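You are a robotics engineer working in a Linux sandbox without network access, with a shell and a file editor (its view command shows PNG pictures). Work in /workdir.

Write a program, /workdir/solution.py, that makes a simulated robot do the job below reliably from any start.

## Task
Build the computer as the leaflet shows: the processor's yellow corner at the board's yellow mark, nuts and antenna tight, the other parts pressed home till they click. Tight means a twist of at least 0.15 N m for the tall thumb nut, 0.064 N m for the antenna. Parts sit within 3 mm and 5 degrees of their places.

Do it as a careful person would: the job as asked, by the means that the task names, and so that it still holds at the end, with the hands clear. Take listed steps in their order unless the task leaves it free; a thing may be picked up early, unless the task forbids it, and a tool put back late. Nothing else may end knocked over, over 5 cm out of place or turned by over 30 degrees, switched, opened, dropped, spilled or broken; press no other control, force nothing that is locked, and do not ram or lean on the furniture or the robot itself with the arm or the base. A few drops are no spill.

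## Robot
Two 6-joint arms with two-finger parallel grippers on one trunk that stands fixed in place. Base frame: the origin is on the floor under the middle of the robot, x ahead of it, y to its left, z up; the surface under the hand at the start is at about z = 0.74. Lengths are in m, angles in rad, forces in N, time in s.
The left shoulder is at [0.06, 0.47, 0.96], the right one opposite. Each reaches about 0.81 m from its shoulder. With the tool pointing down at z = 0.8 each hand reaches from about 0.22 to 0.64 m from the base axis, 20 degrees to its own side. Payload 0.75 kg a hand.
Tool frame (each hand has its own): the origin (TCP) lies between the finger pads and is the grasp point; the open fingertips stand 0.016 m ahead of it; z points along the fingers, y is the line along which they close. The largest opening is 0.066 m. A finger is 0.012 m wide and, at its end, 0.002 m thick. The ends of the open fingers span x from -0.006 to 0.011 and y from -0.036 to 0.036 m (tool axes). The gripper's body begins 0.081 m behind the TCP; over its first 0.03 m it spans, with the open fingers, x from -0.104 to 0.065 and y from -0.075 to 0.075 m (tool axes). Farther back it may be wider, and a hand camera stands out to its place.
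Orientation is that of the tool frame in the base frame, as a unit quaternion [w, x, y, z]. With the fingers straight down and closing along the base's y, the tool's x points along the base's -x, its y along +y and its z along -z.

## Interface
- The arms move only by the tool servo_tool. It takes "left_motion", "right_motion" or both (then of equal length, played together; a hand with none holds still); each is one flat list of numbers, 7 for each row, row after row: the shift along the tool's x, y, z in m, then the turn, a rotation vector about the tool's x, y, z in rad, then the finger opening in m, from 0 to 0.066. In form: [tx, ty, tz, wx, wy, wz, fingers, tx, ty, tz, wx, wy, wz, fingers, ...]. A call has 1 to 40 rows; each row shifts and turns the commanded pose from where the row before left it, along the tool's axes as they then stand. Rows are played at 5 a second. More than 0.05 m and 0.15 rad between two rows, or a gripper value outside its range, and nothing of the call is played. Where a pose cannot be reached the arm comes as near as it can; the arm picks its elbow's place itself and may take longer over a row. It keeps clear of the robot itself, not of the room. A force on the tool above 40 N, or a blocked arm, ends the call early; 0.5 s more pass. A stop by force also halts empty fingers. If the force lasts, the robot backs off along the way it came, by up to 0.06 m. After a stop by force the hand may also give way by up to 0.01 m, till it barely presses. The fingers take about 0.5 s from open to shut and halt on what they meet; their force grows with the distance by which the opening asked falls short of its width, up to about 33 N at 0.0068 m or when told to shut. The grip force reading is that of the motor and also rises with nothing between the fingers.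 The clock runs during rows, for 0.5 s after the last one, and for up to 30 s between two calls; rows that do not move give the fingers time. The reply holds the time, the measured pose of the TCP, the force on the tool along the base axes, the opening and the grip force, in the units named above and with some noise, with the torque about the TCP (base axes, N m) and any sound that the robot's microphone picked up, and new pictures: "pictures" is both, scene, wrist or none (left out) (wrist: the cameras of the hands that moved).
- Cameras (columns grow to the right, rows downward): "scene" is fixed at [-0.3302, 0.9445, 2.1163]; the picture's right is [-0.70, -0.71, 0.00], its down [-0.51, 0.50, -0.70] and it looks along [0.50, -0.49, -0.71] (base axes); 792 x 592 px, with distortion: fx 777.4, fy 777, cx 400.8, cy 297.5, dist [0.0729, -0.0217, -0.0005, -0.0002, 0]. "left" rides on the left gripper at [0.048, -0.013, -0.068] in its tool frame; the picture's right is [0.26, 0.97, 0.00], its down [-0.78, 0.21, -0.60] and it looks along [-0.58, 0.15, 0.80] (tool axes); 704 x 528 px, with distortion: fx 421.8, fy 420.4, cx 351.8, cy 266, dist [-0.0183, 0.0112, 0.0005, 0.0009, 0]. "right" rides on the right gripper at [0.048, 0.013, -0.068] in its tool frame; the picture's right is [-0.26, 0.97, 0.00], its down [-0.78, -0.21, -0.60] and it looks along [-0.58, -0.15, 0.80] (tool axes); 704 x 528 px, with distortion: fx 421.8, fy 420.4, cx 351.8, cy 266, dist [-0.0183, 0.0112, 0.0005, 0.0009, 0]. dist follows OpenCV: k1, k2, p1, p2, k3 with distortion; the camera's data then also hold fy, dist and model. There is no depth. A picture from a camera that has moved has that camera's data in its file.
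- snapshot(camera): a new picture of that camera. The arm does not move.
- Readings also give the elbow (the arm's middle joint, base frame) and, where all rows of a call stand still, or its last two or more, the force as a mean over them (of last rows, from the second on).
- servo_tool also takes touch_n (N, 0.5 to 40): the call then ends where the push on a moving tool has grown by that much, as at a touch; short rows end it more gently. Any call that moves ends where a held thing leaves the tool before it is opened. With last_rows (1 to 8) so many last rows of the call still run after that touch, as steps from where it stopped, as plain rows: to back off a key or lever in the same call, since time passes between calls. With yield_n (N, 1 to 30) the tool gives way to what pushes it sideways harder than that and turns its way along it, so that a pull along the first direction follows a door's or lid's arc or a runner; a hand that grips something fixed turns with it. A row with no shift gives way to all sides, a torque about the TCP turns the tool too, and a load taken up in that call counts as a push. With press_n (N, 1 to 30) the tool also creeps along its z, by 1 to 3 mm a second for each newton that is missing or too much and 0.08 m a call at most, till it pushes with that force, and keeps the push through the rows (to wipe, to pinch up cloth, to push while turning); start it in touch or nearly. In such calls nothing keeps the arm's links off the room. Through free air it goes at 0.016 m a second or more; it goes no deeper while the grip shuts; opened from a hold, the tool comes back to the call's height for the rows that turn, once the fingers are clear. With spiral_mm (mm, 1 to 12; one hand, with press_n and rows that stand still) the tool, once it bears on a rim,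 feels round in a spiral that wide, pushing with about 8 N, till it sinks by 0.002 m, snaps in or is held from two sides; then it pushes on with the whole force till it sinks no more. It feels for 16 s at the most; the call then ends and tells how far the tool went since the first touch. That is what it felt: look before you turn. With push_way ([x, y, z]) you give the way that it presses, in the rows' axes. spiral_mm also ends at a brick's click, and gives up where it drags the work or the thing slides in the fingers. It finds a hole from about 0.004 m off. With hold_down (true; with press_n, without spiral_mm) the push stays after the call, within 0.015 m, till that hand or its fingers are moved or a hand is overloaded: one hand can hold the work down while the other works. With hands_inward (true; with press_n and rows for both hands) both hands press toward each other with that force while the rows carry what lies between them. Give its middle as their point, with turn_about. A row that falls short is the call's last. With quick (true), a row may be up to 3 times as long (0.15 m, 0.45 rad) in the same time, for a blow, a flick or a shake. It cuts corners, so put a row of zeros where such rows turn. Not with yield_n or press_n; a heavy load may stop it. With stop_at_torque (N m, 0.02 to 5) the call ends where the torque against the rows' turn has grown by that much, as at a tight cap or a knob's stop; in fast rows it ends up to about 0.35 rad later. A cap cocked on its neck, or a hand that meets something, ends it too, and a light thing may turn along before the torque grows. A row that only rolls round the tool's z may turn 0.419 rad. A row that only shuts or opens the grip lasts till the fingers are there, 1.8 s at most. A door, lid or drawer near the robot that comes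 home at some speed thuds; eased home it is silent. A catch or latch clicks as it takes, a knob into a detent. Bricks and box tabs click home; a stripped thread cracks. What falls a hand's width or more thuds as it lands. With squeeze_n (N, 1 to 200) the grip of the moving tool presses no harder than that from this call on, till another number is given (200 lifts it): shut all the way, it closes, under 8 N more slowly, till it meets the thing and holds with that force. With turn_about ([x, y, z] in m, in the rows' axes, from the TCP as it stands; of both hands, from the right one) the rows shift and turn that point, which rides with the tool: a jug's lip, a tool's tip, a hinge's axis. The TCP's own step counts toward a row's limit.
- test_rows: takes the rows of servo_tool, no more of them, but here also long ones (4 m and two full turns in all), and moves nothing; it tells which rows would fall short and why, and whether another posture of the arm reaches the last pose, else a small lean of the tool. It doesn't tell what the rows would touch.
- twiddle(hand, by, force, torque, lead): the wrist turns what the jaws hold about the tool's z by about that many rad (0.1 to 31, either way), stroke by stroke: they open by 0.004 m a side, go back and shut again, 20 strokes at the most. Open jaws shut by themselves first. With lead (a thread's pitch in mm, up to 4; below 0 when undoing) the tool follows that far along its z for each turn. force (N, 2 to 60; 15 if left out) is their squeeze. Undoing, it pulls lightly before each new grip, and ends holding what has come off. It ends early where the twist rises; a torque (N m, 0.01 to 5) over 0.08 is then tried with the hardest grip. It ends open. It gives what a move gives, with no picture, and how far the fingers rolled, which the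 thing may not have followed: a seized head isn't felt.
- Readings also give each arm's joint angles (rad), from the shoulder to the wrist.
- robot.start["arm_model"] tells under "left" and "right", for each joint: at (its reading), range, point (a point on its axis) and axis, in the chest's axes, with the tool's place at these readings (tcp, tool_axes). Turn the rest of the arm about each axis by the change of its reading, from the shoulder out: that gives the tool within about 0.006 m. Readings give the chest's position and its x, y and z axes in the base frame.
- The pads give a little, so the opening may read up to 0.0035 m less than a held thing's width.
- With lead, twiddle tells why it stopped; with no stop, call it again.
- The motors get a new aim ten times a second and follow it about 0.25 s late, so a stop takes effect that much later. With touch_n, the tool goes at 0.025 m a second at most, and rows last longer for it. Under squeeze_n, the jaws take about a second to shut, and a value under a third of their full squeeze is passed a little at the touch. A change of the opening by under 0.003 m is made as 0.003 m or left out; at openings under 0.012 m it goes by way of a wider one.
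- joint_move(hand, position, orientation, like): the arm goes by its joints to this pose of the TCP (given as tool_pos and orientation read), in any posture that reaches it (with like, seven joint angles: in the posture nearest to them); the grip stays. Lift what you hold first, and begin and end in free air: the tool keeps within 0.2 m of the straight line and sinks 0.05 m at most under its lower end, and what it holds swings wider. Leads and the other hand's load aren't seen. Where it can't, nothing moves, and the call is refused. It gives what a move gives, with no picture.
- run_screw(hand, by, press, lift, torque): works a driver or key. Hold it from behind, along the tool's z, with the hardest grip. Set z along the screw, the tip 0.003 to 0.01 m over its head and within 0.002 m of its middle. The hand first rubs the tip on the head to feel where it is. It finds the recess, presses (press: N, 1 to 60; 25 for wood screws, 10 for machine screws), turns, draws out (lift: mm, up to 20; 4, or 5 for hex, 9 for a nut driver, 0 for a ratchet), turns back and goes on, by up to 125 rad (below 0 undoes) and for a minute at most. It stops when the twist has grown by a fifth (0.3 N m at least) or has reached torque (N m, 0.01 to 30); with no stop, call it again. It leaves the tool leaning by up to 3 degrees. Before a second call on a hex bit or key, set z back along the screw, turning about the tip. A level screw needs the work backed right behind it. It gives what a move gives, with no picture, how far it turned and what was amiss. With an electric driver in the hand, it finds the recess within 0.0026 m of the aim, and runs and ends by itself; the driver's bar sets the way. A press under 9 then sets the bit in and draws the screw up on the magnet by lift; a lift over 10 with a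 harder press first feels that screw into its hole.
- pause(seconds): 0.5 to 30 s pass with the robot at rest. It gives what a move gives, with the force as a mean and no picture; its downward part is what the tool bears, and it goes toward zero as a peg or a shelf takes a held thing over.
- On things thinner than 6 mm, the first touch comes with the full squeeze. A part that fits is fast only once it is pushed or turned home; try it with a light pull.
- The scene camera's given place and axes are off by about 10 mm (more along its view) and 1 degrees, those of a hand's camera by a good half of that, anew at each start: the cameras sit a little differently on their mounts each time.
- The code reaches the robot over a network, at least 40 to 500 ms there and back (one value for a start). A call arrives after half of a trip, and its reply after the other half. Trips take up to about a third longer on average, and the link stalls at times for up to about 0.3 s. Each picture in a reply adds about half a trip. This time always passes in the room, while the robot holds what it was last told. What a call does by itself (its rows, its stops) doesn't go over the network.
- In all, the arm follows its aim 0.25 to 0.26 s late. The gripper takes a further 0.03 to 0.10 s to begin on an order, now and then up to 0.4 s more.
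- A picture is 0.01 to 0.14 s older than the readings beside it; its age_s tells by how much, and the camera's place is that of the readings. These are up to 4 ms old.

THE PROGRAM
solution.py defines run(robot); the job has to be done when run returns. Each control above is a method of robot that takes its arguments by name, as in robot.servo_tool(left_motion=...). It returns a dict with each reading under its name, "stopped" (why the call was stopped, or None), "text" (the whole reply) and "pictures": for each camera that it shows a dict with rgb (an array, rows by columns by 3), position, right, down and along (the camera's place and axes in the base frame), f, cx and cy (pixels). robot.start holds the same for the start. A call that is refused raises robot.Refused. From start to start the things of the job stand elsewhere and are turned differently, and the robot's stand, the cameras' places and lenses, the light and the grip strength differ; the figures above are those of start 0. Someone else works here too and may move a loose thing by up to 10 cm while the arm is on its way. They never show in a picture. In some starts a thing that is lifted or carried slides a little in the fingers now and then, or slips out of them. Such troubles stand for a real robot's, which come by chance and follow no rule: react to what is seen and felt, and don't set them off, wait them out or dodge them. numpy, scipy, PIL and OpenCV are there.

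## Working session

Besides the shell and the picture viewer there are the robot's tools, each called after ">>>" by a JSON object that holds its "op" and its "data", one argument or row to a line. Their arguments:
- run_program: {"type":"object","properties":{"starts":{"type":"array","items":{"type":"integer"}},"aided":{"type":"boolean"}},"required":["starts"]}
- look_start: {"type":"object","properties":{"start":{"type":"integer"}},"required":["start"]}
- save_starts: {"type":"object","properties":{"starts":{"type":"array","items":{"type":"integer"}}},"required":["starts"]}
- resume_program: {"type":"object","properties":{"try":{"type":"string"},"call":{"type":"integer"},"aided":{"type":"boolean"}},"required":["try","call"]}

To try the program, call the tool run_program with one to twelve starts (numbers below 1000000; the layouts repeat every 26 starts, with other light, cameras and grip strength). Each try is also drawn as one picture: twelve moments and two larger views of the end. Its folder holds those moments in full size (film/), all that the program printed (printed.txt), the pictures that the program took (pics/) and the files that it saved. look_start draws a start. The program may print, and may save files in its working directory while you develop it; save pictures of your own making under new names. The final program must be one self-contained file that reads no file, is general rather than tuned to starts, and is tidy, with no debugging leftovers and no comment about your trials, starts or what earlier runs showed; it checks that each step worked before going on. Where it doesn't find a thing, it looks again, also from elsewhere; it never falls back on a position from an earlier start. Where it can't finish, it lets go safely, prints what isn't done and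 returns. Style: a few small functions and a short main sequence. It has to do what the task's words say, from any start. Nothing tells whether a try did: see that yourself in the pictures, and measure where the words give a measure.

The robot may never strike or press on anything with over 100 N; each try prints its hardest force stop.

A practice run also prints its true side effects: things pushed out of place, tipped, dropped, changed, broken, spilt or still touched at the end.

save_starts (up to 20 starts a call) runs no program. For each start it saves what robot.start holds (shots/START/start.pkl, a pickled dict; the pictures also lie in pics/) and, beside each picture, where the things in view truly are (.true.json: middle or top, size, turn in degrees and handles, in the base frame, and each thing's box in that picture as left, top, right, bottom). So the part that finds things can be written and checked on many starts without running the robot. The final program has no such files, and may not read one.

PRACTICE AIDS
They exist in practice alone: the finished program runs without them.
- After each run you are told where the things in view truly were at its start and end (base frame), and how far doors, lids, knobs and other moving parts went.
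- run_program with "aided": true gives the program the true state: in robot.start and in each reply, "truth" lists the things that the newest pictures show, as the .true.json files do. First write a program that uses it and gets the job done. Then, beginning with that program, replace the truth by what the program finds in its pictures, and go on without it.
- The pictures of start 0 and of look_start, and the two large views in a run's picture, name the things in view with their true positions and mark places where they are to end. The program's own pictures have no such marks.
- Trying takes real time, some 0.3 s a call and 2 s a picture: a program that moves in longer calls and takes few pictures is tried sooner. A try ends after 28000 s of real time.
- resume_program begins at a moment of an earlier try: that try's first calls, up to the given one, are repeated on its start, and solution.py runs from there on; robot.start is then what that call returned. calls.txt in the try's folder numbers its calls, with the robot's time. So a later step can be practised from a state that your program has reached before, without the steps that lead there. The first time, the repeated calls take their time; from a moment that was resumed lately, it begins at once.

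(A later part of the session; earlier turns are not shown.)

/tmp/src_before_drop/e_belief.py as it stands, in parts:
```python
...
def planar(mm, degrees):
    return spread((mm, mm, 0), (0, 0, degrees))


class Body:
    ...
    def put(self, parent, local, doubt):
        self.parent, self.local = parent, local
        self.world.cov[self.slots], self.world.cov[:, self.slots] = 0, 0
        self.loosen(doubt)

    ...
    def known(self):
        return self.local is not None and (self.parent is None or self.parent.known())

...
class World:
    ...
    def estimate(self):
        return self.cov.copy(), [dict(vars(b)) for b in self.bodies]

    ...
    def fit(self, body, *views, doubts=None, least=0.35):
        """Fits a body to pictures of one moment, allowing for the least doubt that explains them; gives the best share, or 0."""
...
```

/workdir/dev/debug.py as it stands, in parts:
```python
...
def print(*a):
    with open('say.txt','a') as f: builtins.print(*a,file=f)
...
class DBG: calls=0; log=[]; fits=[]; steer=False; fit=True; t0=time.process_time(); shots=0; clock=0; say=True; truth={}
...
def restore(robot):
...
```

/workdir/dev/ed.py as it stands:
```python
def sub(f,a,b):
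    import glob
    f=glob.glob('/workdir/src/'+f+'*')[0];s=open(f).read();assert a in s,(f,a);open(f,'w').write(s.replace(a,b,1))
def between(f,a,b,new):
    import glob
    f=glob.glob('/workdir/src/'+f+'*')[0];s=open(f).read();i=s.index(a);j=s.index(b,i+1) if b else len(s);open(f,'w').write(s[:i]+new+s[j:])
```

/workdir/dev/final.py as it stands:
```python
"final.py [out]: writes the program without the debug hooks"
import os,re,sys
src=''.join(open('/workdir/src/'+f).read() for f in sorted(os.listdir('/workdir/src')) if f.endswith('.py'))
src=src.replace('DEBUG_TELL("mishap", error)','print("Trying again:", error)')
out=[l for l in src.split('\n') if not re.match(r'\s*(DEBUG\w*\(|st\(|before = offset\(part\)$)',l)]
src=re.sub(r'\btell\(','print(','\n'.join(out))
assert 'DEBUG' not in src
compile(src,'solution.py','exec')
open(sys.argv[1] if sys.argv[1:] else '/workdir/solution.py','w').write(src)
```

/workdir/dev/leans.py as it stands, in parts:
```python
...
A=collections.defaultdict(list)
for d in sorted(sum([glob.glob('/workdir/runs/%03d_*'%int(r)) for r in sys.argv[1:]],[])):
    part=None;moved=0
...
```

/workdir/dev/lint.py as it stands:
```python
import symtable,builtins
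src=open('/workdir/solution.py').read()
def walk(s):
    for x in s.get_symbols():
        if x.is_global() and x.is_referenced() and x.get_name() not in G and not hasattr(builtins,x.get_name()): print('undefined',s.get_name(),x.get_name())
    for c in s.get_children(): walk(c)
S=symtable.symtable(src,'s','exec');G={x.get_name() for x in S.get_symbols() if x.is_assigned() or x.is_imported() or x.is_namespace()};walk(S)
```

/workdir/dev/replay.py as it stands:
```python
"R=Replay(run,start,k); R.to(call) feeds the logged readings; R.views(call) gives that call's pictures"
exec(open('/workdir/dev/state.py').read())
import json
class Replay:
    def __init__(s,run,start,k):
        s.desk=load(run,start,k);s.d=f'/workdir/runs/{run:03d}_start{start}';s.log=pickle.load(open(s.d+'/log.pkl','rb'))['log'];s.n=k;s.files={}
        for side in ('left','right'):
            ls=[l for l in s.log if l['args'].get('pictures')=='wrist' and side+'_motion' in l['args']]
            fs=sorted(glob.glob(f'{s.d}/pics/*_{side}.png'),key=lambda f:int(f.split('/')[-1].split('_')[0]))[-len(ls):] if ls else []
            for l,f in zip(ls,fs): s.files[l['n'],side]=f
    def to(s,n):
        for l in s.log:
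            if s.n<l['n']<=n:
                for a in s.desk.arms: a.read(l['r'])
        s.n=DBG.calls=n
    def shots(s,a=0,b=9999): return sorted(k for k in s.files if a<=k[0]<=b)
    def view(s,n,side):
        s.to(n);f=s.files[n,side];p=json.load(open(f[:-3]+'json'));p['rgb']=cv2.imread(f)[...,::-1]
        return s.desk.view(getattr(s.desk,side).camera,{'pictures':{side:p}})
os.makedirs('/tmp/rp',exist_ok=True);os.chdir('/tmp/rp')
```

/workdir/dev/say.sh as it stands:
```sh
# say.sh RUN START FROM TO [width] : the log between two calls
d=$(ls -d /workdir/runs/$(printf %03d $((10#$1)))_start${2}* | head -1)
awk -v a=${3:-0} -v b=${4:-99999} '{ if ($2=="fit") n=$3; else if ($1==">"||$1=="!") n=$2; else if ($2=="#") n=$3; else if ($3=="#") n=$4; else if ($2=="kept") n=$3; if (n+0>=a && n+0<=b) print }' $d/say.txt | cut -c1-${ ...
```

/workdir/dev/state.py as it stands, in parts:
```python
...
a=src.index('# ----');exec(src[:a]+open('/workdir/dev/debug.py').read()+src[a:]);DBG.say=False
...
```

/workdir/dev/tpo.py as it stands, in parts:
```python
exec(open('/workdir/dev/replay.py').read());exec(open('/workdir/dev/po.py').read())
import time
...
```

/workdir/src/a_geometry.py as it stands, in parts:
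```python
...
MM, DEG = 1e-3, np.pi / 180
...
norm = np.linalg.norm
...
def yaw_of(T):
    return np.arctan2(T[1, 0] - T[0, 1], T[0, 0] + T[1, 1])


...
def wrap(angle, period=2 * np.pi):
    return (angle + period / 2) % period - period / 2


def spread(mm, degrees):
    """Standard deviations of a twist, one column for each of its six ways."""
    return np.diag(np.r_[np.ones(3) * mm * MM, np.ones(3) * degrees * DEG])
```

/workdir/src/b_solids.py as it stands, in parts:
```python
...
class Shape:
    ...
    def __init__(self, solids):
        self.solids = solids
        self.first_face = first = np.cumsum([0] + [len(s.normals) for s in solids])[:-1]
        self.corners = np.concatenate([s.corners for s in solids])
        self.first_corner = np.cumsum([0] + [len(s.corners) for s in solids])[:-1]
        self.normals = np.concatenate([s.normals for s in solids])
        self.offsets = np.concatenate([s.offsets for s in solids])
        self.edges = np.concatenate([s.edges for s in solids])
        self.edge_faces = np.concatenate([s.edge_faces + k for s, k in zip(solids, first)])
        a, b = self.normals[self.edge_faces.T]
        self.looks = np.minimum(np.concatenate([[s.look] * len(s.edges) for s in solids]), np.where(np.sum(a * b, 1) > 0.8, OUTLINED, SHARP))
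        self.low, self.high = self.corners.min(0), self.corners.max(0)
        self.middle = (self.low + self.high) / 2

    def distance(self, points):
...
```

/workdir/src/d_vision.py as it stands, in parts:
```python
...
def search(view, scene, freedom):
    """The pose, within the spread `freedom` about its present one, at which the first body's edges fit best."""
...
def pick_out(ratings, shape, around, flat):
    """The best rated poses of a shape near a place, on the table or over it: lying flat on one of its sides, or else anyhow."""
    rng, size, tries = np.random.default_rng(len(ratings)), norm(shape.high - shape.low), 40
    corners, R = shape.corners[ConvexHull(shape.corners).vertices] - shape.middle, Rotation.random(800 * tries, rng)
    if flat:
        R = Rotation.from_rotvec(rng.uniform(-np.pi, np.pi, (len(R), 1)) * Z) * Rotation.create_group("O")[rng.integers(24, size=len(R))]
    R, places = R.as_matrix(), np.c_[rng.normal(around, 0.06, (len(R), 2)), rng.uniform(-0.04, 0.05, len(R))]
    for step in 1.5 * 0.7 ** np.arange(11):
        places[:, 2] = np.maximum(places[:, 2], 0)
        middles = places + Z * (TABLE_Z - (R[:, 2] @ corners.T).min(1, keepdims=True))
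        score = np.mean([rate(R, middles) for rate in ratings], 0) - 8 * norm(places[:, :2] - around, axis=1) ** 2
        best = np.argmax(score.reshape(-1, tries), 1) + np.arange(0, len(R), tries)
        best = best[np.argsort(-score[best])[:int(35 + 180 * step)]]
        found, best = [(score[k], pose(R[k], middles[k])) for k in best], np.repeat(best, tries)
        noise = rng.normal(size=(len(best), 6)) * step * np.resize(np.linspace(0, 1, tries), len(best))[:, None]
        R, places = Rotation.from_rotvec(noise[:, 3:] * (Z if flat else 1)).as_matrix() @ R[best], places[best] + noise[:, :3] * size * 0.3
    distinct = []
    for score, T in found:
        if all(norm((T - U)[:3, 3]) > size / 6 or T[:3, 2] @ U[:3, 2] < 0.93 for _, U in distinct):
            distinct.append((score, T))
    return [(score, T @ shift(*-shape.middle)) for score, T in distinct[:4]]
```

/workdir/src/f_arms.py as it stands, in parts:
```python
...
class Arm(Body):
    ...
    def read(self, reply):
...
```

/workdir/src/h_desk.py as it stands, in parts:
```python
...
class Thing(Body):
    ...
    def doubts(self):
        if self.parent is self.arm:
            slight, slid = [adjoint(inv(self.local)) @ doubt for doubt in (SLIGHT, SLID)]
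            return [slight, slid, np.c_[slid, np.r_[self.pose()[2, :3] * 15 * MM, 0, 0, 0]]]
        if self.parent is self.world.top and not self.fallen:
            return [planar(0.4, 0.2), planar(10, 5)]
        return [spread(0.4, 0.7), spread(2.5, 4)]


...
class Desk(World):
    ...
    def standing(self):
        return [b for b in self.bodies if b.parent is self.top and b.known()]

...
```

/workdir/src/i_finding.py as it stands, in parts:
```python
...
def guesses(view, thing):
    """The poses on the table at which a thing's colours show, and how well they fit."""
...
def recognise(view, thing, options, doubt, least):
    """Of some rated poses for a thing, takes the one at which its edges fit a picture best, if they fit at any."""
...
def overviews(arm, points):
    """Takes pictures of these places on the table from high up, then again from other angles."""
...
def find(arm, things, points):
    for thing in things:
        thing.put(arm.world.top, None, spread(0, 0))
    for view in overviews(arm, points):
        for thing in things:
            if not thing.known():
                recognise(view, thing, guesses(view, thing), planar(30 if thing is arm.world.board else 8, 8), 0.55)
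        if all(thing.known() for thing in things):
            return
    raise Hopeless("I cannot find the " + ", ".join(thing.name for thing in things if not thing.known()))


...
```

```bash
cd /workdir && cat dev/state.py; python3 - <<'EOF'
import cv2,glob,numpy as np
d='/workdir/runs/066_start346/'
ims=[cv2.imread(d+f) for f in ('f0030_055_memory_rack.jpg','f0030_056_memory_rack.jpg')]
cv2.imwrite('/workdir/dev/s.png',np.hstack(ims))
EOF
grep -h "recognise" runs/066_start*/say.txt | awk '{n=$3; for(i=4;i<=NF;i++){ if ($i ~ /^[0-9]/) break; n=n" "$i}; if ($i>=0.55) printf "%s:%.2f\n", n, $i}' | sort | awk -F: '{a[$1]=a[$1]" "$2} END{for(k in a) print k, a[k]}' | cut -c1-230
```

```text
"load(run,start,call): a desk as it was kept"
import pickle,types,os,sys,base64,zlib,builtins,glob
src=''.join(open('/workdir/src/'+f).read() for f in sorted(os.listdir('/workdir/src')) if f.endswith('.py'))
a=src.index('# ----');exec(src[:a]+open('/workdir/dev/debug.py').read()+src[a:]);DBG.say=False
print=builtins.print
def load(run,start,call):
    global STATE
    f=f'/workdir/runs/{run:03d}_start{start}/k{call}.pkl'
    STATE=[base64.b85encode(zlib.compress(open(f,'rb').read()))]
    return restore(types.SimpleNamespace(start={'left_joint angles':np.zeros(7),'right_joint angles':np.zeros(7)}))
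processor  0.60 0.62 0.71 0.75 0.89 0.91 0.91 0.92 0.95 0.95 0.95
cooler  0.56 0.60 0.61 0.61 0.61 0.61 0.64 0.66 0.66 0.68 0.69 0.69 0.69 0.70 0.72 0.72 0.72 0.80 0.81 0.81
memory rack  0.55 0.58 0.58 0.60 0.61 0.61 0.61 0.61 0.62 0.62 0.63 0.80 0.83 0.84 0.85 0.85 0.85 0.85 0.87 0.87 0.88 0.91
drive rack  0.91 0.92 0.93 0.95 0.95 0.97 0.97 0.97 0.97 0.97 0.97 0.98 0.98 0.98 0.98 0.98 0.98 0.98 0.99 0.99 0.99 0.99
fan  0.58 0.64 0.70 0.71 0.73 0.74 0.76 0.78 0.78 0.84 0.84 0.84 0.86 0.87 0.88 0.91 0.93 0.93 0.93 0.94 0.95 0.95 0.98 0.98 0.99
board  0.87 0.87 0.88 0.89 0.89 0.89 0.89 0.90 0.90 0.91 0.91 0.92
processor stand  0.81 0.81 0.81 0.82 0.84 0.84 0.85 0.85 0.86 0.86 0.86 0.86 0.86 0.87 0.87 0.87 0.87 0.88 0.88 0.88 0.88 0.88 0.88 0.89 0.89 0.89 0.89 0.89 0.89 0.90 0.90 0.90 0.90 0.90 0.92 0.92 0.92 0.92 0.92 0.92 0.95 0.96 0.9
graphics card  0.66 0.80 0.80
white memory stick  0.58 0.64 0.66 0.68 0.77 0.88 0.88 0.89
card rack  0.81 0.84 0.85 0.86 0.87 0.88 0.89 0.90 0.90 0.91 0.92 0.92 0.93 0.94
thumb nut  0.79 0.82 0.82 0.83 0.83 0.83 0.83 0.84 0.85 0.85 0.89 0.89 0.89 0.90 0.91 0.91 0.91 0.91 0.91 0.91 0.91 0.91 0.91 0.92 0.92 0.93 0.93 0.93 0.94 0.94 0.94 0.94
holder  0.72 0.75 0.86 0.87 0.87 0.88 0.88 0.88 0.89 0.89 0.89 0.91 0.91 0.91 0.93
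heat sink  0.57 0.57 0.59 0.60 0.69 0.74 0.74 0.74 0.74 0.74 0.75 0.75 0.76 0.81 0.82 0.82 0.82 0.82 0.82 0.83 0.84 0.84 0.84 0.85 0.85 0.85 0.85 0.85 0.85 0.87 0.87 0.87 0.87 0.87 0.89 0.89 0.89 0.89 0.89 0.89 0.89 0.89 0.90 0.95
```

View /workdir/dev/s.png

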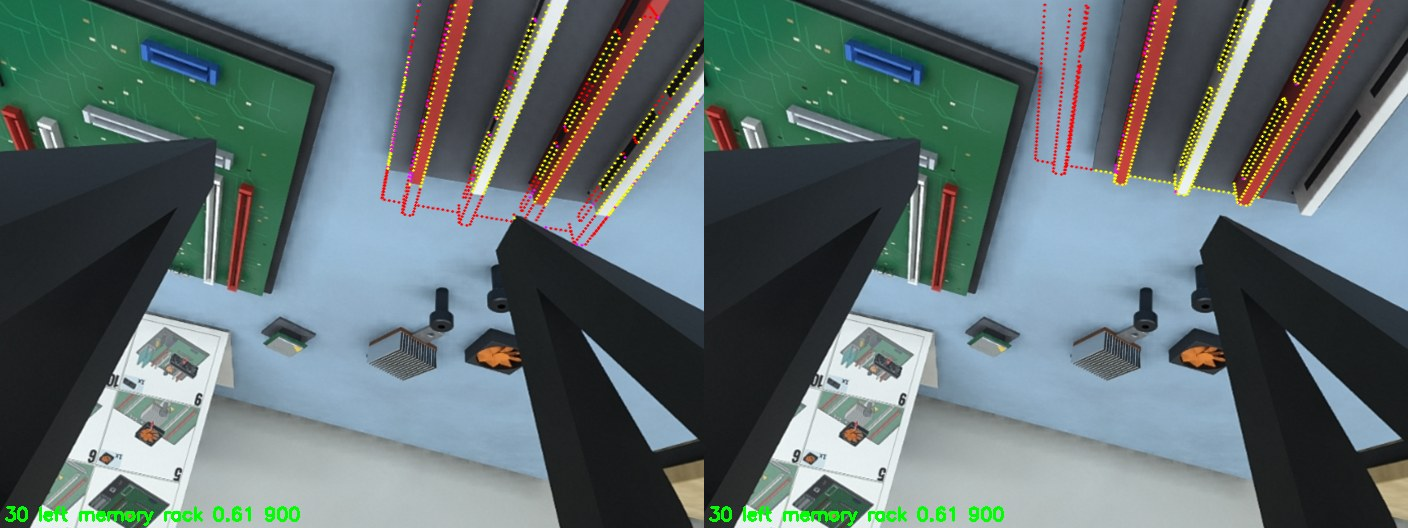

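```bash
cd /workdir && cat > dev/racks.py <<'EOF'
"racks.py RUN.. : recognises each rack in each survey picture with two doubts"
import sys,re
exec(open('/workdir/dev/replay.py').read())
DBG.fit=DBG.draw=False
def DEBUG(*a): pass
shares=[]
def DEBUG_SAY(*a):
    if a[0]=='recognise': shares.append(a[2])
for run in map(int,sys.argv[1:]):
  for d in sorted(glob.glob('/workdir/runs/%03d_*'%run)):
    start=int(d.split('start')[1]);k=int(re.search(r'== kept (\d+) surveyed',open(d+'/say.txt').read())[1])
    R=Replay(run,start,k);desk=R.desk
    for n,side in R.shots(14,k):
        R.n=n-1;desk.fit.__self__
        est=desk.estimate();view=R.view(n,side)
        for t in desk.standing(): desk.fit(t,view,doubts=[planar(.4,.2)],least=.55) if t is desk.board else 0
        for rack in desk.racks[1:]:
            if rack.arm.name!=side: continue
            ref=rack.local;e2=desk.estimate();rack.put(desk.top,None,spread(0,0));opts=list(guesses(view,rack));out=[]
            for mm in (8,norm(rack.shape.high-rack.shape.low)/MM/10) if opts else ():
                e3=desk.estimate();shares.clear();recognise(view,rack,opts,planar(mm,8),0.55)
                out.append('%.2f %s'%(max(shares),'%5.0f/%4.0f'%(norm((rack.local-ref)[:2,3])*1e3,wrap(yaw_of(rack.local)-yaw_of(ref),2*np.pi/rack.turns)/DEG) if rack.known() else '     -    '));desk.restore(e3)
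            if out: print(run,start,n,'%-12s'%rack.name,*out,sep=' | ',flush=True)
            desk.restore(e2)
        desk.restore(est)
EOF
(OMP_NUM_THREADS=1 timeout 560 python3 dev/racks.py 66 59 > /tmp/r1.txt 2>&1 &  OMP_NUM_THREADS=1 timeout 560 python3 dev/racks.py 60 58 > /tmp/r2.txt 2>&1; wait); wc -l /tmp/r1.txt /tmp/r2.txt; tail -3 /tmp/r1.txt; cat /tmp/r1.txt /tmp/r2.txt | awk -F'|' '{split($5,a," "); split($6,b," "); if ((a[1]>=0.55 && a[1]<0.8) || (b[1]>=0.55 && b[1]<0.8) || (a[1]>=0.55)!=(b[1]>=0.55) || a[2]+0>4 || b[2]+0>4) print}'
```

```text
  18 /tmp/r1.txt
  16 /tmp/r2.txt
  34 total
  File "<string>", line 1184, in kit
  File "<string>", line 357, in memory_rack
TypeError: 'Thing' object is not callable
60 | 288 | 34 | card rack    | 0.75     0/   0 | 0.75     0/   0
```

```bash
cd /workdir && sed -i 's/\brack\b/rk/g' dev/racks.py && (OMP_NUM_THREADS=1 timeout 560 python3 dev/racks.py 66 59 > /tmp/r1.txt 2>&1 &  OMP_NUM_THREADS=1 timeout 560 python3 dev/racks.py 60 58 > /tmp/r2.txt 2>&1; wait); wc -l /tmp/r1.txt /tmp/r2.txt; tail -3 /tmp/r1.txt; cat /tmp/r1.txt /tmp/r2.txt | awk -F'|' '{split($5,a," "); split($6,b," "); if ((a[1]>=0.55 && a[1]<0.8) || (b[1]>=0.55 && b[1]<0.8) || (a[1]>=0.55)!=(b[1]>=0.55) || a[2]+0>4 || b[2]+0>4) print}'
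```

```text
  211 /tmp/r1.txt
  180 /tmp/r2.txt
  391 total
59 | 311 | 38 | card rack    | 0.18      -     | 0.18      -    
59 | 311 | 40 | drive rack   | 0.94     0/  -0 | 0.94     0/  -0
59 | 311 | 40 | holder       | 0.89     0/  -0 | 0.89     0/  -0
66 | 336 | 40 | card rack    | 0.79     0/  -0 | 0.79     0/  -0
66 | 339 | 28 | drive rack   | 0.27      -     | 0.98     1/  -0
66 | 339 | 32 | holder       | 0.74     0/  -0 | 0.74     0/  -0
66 | 340 | 36 | card rack    | 0.75     0/   0 | 0.76     0/   0
66 | 342 | 36 | card rack    | 0.73     1/  -0 | 0.73     1/  -0
66 | 346 | 30 | memory rack  | 0.63     4/  -0 | 0.66    10/  -0
66 | 346 | 40 | holder       | 0.74     0/  -0 | 0.74     0/  -0
66 | 346 | 42 | card rack    | 0.76     0/   0 | 0.76     0/   0
59 | 287 | 34 | holder       | 0.70     0/   0 | 0.70     0/   0
59 | 288 | 34 | card rack    | 0.77     1/  -0 | 0.76     0/  -0
59 | 294 | 38 | holder       | 0.65     0/  -0 | 0.66     0/  -0
59 | 298 | 34 | holder       | 0.77     0/  -0 | 0.77     0/  -0
59 | 308 | 34 | drive rack   | 0.15      -     | 0.98     1/   0
59 | 310 | 28 | drive rack   | 0.26      -     | 0.97     1/   0
59 | 310 | 34 | card rack    | 0.72     1/  -0 | 0.72     1/  -0
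59 | 311 | 24 | memory rack  | 0.56    22/  -0 | 0.82     0/  -0
60 | 288 | 34 | card rack    | 0.75     0/   0 | 0.75     0/   0
60 | 295 | 22 | memory rack  | 0.03      -     | 0.82     1/   0
60 | 310 | 34 | card rack    | 0.79     1/  -0 | 0.78     1/  -0
60 | 313 | 34 | holder       | 0.69     0/   0 | 0.69     0/   0
60 | 314 | 40 | card rack    | 0.78     1/   0 | 0.77     1/   0
60 | 315 | 34 | card rack    | 0.79     1/   0 | 0.79     0/   0
60 | 315 | 38 | drive rack   | 0.27      -     | 0.93     0/  -0
60 | 316 | 34 | holder       | 0.78     1/  -0 | 0.78     0/  -0
60 | 316 | 36 | card rack    | 0.68     1/  -0 | 0.68     0/  -0
60 | 319 | 20 | memory rack  | 0.79     1/   0 | 0.79     1/   0
60 | 320 | 20 | memory rack  | 0.41      -     | 0.84     0/   0
60 | 320 | 28 | memory rack  | 0.63    21/  -0 | 0.87     0/  -0
60 | 320 | 38 | holder       | 0.75     0/  -0 | 0.75     0/  -0
58 | 261 | 30 | drive rack   | 0.19      -     | 0.97     1/  -0
58 | 261 | 32 | drive rack   | 0.25      -     | 0.95     1/   0
58 | 261 | 34 | holder       | 0.75     0/   0 | 0.75     0/   0
58 | 262 | 34 | card rack    | 0.75     0/   0 | 0.75     0/   0
58 | 274 | 26 | holder       | 0.47      -     | 0.89     1/  -0
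58 | 277 | 20 | memory rack  | 0.55    38/-180 | 0.95     1/   0
58 | 277 | 40 | card rack    | 0.71     0/  -0 | 0.71     0/  -0
58 | 279 | 40 | card rack    | 0.74     1/   0 | 0.73     0/   0
```

```bash
cd /workdir && cat > /tmp/e.py <<'EOF'
exec(open('/workdir/dev/ed.py').read())
sub('b','''        self.middle = (self.low + self.high) / 2
''','''        self.middle, self.size = (self.low + self.high) / 2, norm(self.high - self.low)
''')
sub('d','''    rng, size, tries = np.random.default_rng(len(ratings)), norm(shape.high - shape.low), 40
''','''    rng, size, tries = np.random.default_rng(len(ratings)), shape.size, 40
''')
sub('h','''            return [planar(0.4, 0.2), planar(10, 5)]
''','''            return [planar(0.4, 0.2), planar(10, 5), planar(self.shape.size / 6 / MM, 8)]
''')
sub('i','''    for view in overviews(arm, points):
        for thing in things:
            if not thing.known():
                recognise(view, thing, guesses(view, thing), planar(30 if thing is arm.world.board else 8, 8), 0.55)
''','''    for count, view in enumerate(overviews(arm, points)):
        for thing in things:
            if not thing.known():
                doubt = planar(np.clip(thing.shape.size / 10 / MM, 8, 30), 8)
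                recognise(view, thing, guesses(view, thing), doubt, 0.55 if isinstance(thing, Part) else max(0.55, 0.75 - 0.02 * count))
''')
EOF
python3 /tmp/e.py && python3 dev/lint.py; for s in "343 80 130" "345 380 410" "336 730 770"; do set -- $s; echo == $1; bash dev/say.sh 066 $1 $2 $3 170 | grep -v " fit \|travel\|recognise" | head -24; done
```

```text
== 343
shut # 83 p [623.3 237.8 776.9] lag [ -0. -21.   1.  -2.  -4.   5.] F [ 3.9 -1.   0. ] gap 32.7
shut # 84 p [623.4 238.  777.1] lag [ -1. -21.   1.  -2.  -5.   5.] F [ 6.  -2.2 -0.5] gap 32.7
haul # 85 p [621.5 239.1 784.1] lag [ -0. -33.  -3.  -4.  -2.   4.] F [ 6.7 -1.7 -7.5] gap 32.7
haul # 86 p [622.3 238.6 788. ] lag [  1. -34.  -4.  -6.  -8.   8.] F [ 4.1 -1.9 -5.6] gap 32.7
haul # 87 p [622.4 236.4 800. ] lag [  2. -35.  -5.   6.  -4.  -2.] F [-2.5  0.5 -6.5] gap 32.7
haul # 88 p [623.2 238.5 814.1] lag [  1. -30. -12.   7.   1.  -1.] F [-0.7  0.1 -7.9] gap 32.7
== kept 88 picked processor t 152.2
  ! 89 servo_tool {} stopped in row 5 (left hand): the held thing left the tool; the commanded pose is now the measured one []
89 mishap I have lost the processor
== kept 89 mishap  t 154.1
   . yellow [670.037 -18.281 -12.025 -13.458]
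   . found processor [587.2 225.2 746.1  -1.6  -5.4   5.6] 6 true z 0 [ 3.  -1.7  3. ] 6
   . yellow [604.392 -30.744 -12.018 -15.692]
   . found processor [588.5 227.2 744.1  -2.   -6.2   5.3] 6 true z 0 [4.2 0.2 1. ] 6
   . yellow [619.762  -5.809  15.308   5.972]
   . found processor [588.2 226.7 744.5  -0.5  -5.9   5.9] 6 true z 0 [ 3.9 -0.3  1.4] 6
   . plan [  0.5   0.   21.1   0.  -10.    0. ] 0.0 [-0.46  0.88  1.22  0.16  0.81 -0.68] [-0.93  0.83  1.23  0.12  1.02 -1.  ]
   . at grip [-0.3  0.7  0.2 -0.1 -0.2 -0.1]
   . on ledge [-0.7  0.5 -0.8 -0.  -0.2 -0.3]
shut # 115 p [587.5 227.1 764.9] lag [-1. 10. -0. -1.  1.  3.] F [-0.3  0.1  4.9] gap 32.9
shut # 116 p [587.2 227.3 765. ] lag [-1.  9.  2. -1. -4.  3.] F [-14.3   7.2   4. ] gap 32.9
haul # 117 p [585.5 228.8 770.8] lag [ -1. -37.   2.  -4.  -1.   5.] F [ 4.  -1.4 -7.1] gap 32.9
haul # 118 p [587.1 226.2 778.4] lag [ -1. -35.   3.   3.  -4.  -2.] F [10.7 -6.4 -6.2] gap 32.9
haul # 119 p [587.9 226.5 789.5] lag [ -1. -34.  -1.   9.   5.  -3.] F [ 7.9 -5.4 -7.5] gap 32.9
== 345
== kept 383 placed thumb nut t 742.0
   . ===== fan
   . plan [ -7.1   0.   23.3   0.  -35.    0. ] -90.0 [-0.07  1.05  0.96  0.5   0.64 -0.85] [-0.59  0.63  1.61 -0.78  0.72  1.5 ]
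385 mishap I have lost the fan
== kept 385 mishap  t 747.8
   . found fan [739.8 419.1 744.6   0.6   0.7 -65.7] 1 true z 0 [3.9 2.  4.6] 0
   . found fan [741.3 418.  743.    0.5  -0.  -65.7] 0 true z 0 [5.3 1.  3. ] 0
   . found fan [740.7 418.7 743.2   0.5   0.1 -65.6] 0 true z 0 [4.7 1.7 3.2] 0
   . plan [ -0.   -8.6  23.   31.3 -31.3  86. ] 180.0 [-0.2   1.11  0.91  0.7   0.66 -1.11] [-0.56  0.64  1.65 -0.96  0.71  1.68]
   . at grip [ 0.  -0.3  0.2 -0.1  0.1  0.3]
== 336
  ! 730 servo_tool {} None ['heard: snap']
press 11 # 730 p [357.9 -23.8 800.5] lag [-2. 36.  4. -9.  8. -0.] F [-0.4 -1.9 16.7] gap 7.7
  > 734 [ 0.5  0.2  0.9  0.1 -0.5  0.2] [ 0.4  0.1  0.7 -0.2 -0.2 -0.1] 0.81 F [ 0.1  0.6 -7.3] true z 11 [ 3.2 -3.2 -0.1] 1
== kept 734 placed flash stick t 1382.9
   . ===== heat sink
   . plan [ -1.1   0.   24.2   0.  -15.    0. ] 0.0 [ 0.51  0.6   1.78  0.26  0.93 -2.27] [ 1.2   0.94  1.01 -0.29  1.12  1.37]
738 mishap I have lost the heat sink
== kept 738 mishap  t 1397.9
   . found heat sink [ 355.7 -359.6  779.3   41.    11.3  169.7] 28 true z 0 [ -9.8 -19.8  37.9] 0
   . found heat sink [ 369.2 -341.9  742.6    0.2    1.6  -22.2] 2 true z 0 [ 0.4 -3.   2.2] 0
   . found heat sink [ 369.2 -342.4  742.9    5.7    1.2  158.9] 4 true z 0 [ 0.8 -3.4  2.5] 0
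   . plan [ -1.1   0.   24.2   0.  -15.    0. ] 0.0 [ 0.32  0.53  1.94  0.16  0.96 -2.49] [ 1.2   0.94  1.01 -0.29  1.12  1.36]
   . at grip [-0.2 -0.1  0.4  0.4  0.5  0.2]
shut # 761 p [ 370.6 -342.2  764.5] lag [-0.  5.  1.  1. -0.  2.] F [ 0.2 -0.3  5.2] gap 21.1
shut # 762 p [ 370.6 -342.2  764.5] lag [-0.  5.  1.  1. -0.  2.] F [-0.1  0.   5.5] gap 21.1
haul # 763 p [ 369.8 -343.1  774.3] lag [  0. -32.   1.   2.   2.   5.] F [ 5.8  1.8 -7.7] gap 21.1
haul # 764 p [ 370.  -342.6  788.6] lag [  1. -31.  -3.   3.   0.   8.] F [ 2.4  0.2 -7.8] gap 21.1
haul # 765 p [ 368.8 -342.3  800.4] lag [  1. -30.  -7.   1.  -1.  13.] F [ 0.6  0.5 -9.5] gap 21.1
== kept 765 picked heat sink t 1454.0
   . watch 24
  > 769 [-1.6 -4.7 31.  -0.7  0.   0.2] [-0.4 -4.5 31.6 -0.9  0.1  0.6] 0.68 F [-0.6 -4.1  2.5] true z 51 [ 2.3 -3.  -0.2] 1
```

```bash
cd /workdir && for d in runs/046_* runs/052_* runs/05[789]_* runs/060_* runs/066_*; do awk -v d=$d '/=====/{p=$3" "$4" "$5; np++} /== kept .* picked/{k=$3} /left the tool/{print d, "part", np, p, "call", $2, "picked at", k, $7,$8,$9} ' $d/say.txt; done; for d in runs/058_* runs/059_* runs/060_*; do echo $d $(grep -h "SKIP\|Stopped\|Not done" $d/printed.txt | cut -c1-90 | head -2); done | awk 'NF>1'
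```

```text
runs/046_start45 part 13 heat sink  call 753 picked at 710 row 5 (right
runs/046_start63 part 3 thumb nut  call 170 picked at 169 row 5 (left
runs/052_start223 part 15 graphics card  call 931 picked at 928 row 23 (right
runs/052_start231 part 2 cooler   call 144 picked at 143 row 4 (left
runs/057_start248 part   call 77 picked at  row 5 (left
runs/058_start265 part 4 thumb nut  call 295 picked at 294 row 11 (left
runs/058_start274 part   call 81 picked at  row 5 (left
runs/058_start277 part 1 processor   call 111 picked at 110 row 13 (left
runs/058_start281 part 1 processor   call 76 picked at  row 4 (left
runs/059_start300 part   call 85 picked at  row 5 (left
runs/059_start300 part 1 processor   call 155 picked at 154 row 6 (left
runs/059_start308 part 3 thumb nut  call 297 picked at 196 in row 7
runs/060_start313 part 4 thumb nut  call 281 picked at 183 row 4 (left
runs/060_start315 part 11 drive   call 695 picked at 694 row 5 (right
runs/066_start343 part 1 processor   call 89 picked at 88 row 5 (left
runs/066_start343 part 15 graphics card  call 924 picked at 824 row 4 (right
runs/066_start346 part 7 white memory stick call 597 picked at 489 row 4 (left
runs/058_start223 SKIP sound card the fingers have missed the sound card Not done: sound card
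runs/058_start261 SKIP sound card the fingers have missed the sound card Not done: sound card
runs/058_start262 SKIP graphics card the right arm does not get through SKIP sound card I cannot find the card rack
runs/058_start265 SKIP thumb nut I cannot find the thumb nut Not done: thumb nut
runs/058_start269 SKIP sound card the fingers have missed the sound card Not done: sound card
runs/058_start272 SKIP graphics card the fingers have missed the sound card Not done: graphics card
runs/058_start277 SKIP processor I cannot find the processor Stopped: I cannot find the processor
runs/059_start295 SKIP processor I cannot find the processor stand Stopped: I cannot find the processor stand
runs/059_start310 SKIP flash stick the fingers have missed the flash stick Not done: flash stick
runs/060_start313 SKIP sound card I cannot find the sound card Not done: sound card
runs/060_start315 SKIP drive I cannot reach the board Not done: drive
```

```bash
cd /workdir && cat dev/lint.py; python3 dev/final.py /tmp/fin.py; wc -l /tmp/fin.py; awk 'length>135{print FILENAME":"FNR": "length": "$0}' src/* | grep -v DEBUG
```

```text
import symtable,builtins
src=open('/workdir/solution.py').read()
def walk(s):
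    for x in s.get_symbols():
        if x.is_global() and x.is_referenced() and x.get_name() not in G and not hasattr(builtins,x.get_name()): print('undefined',s.get_name(),x.get_name())
    for c in s.get_children(): walk(c)
S=symtable.symtable(src,'s','exec');G={x.get_name() for x in S.get_symbols() if x.is_assigned() or x.is_imported() or x.is_namespace()};walk(S)
1860 /tmp/fin.py
src/b_solids.py:88: 141:         self.looks = np.minimum(np.concatenate([[s.look] * len(s.edges) for s in solids]), np.where(np.sum(a * b, 1) > 0.8, OUTLINED, SHARP))
src/c_parts.py:39: 137:     return [box(18, 18, (0, 0.4), GREEN, DULL), box(19.9, 19.9, (0.4, 1.9), GREEN, OUTLINED), box(16.75, 16.75, (1.9, 5.1), GREEN, DULL),
src/c_parts.py:62: 147:     return struts + [box(28, 28, (0.2, 15.5), BLACK), post(0, 0, 23, (15.5, 16), ORANGE, look=DULL), post(0, 0, 23, (0.1, 0.2), COPPER, look=DULL)]
src/d_vision.py:282: 137:         R = Rotation.from_rotvec(rng.uniform(-np.pi, np.pi, (len(R), 1)) * Z) * Rotation.create_group("O")[rng.integers(24, size=len(R))]
src/d_vision.py:292: 139:         R, places = Rotation.from_rotvec(noise[:, 3:] * (Z if flat else 1)).as_matrix() @ R[best], places[best] + noise[:, :3] * size * 0.3
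src/f_arms.py:16: 136:     for axis, angle, reach in zip((Z, Y, Y, X, Y, X), q - (0, 0, np.pi / 2, 0, 0, 0), (0 * X, UPPER, FORE * X, 0 * X, 0 * X, PALM * X)):
src/g_moves.py:43: 136:     """Joint angles with the tool at least that high, drawn toward the shoulder as far as that needs, or till the elbow is at `fold`."""
src/h_desk.py:72: 147:         Thing(desk, "drive rack", drive_rack(), right), Thing(desk, "holder", holder(), right, 1), Thing(desk, "card rack", card_rack(), right, 1)]
src/h_desk.py:77: 141:     for name, colour, slot_y, rack_y in (("white", WHITE, -58, -19), ("white", WHITE, 58, 57), ("red", RED, -81, -57), ("red", RED, 81, 19)):
src/h_desk.py:78: 137:         parts.append(Part(desk, name + " memory stick", memory(colour), left, (-2, slot_y, PCB, 0), 7, 21, 2, sticks, (0, rack_y, 5, 0)))
src/h_desk.py:79: 143:     parts += [Part(desk, "drive", drive(), right, (19.9, -151.4 + 15.5 * s, 10.6, 0), 22.3, 78, 2, drives, (0, 24 * s, 4, 0)) for s in (1, -1)]
src/i_finding.py:95: 136:                 recognise(view, thing, guesses(view, thing), doubt, 0.55 if isinstance(thing, Part) else max(0.55, 0.75 - 0.02 * count))
src/i_finding.py:118: 136:         options = [(2 * score, T) for flat in (True, False) for score, T in pick_out(ratings, part.shape, around, flat) if score > 0.15]
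src/j_taking.py:226: 146:     return all(part.arm.angles(up(T @ part.seat, 0.085) @ pointing(0))[2] > 0.72 for part in desk.parts if part.twist or part.name == "heat sink")
src/j_taking.py:234: 142:     asides = [holder.pose()] + [T for T in places(holder, (0, -0.015, 0.015), np.arange(0, -0.15, -0.004), (0, 12, -12)) if slides(holder, T)]
src/k_fitting.py:21: 142:     views = desk.views(*[arm for arm in (desk.other(part.arm), part.arm) if arm is part.arm or norm((arm.pose() - part.pose())[:3, 3]) < 0.3])
src/k_fitting.py:145: 145:     for height, heading in itertools.product((min(part.height + PAD, 0.87 * top), 0.4 * top), np.arange(0, 360, 90 if part.turns else 15) * DEG):
src/k_fitting.py:165: 148:     options = [(cost + more + 8 * tilt_of(T @ inv(grip)), grip, width, T @ inv(grip)) for cost, grip, width in any_grips(part) for more, T in downs]
```

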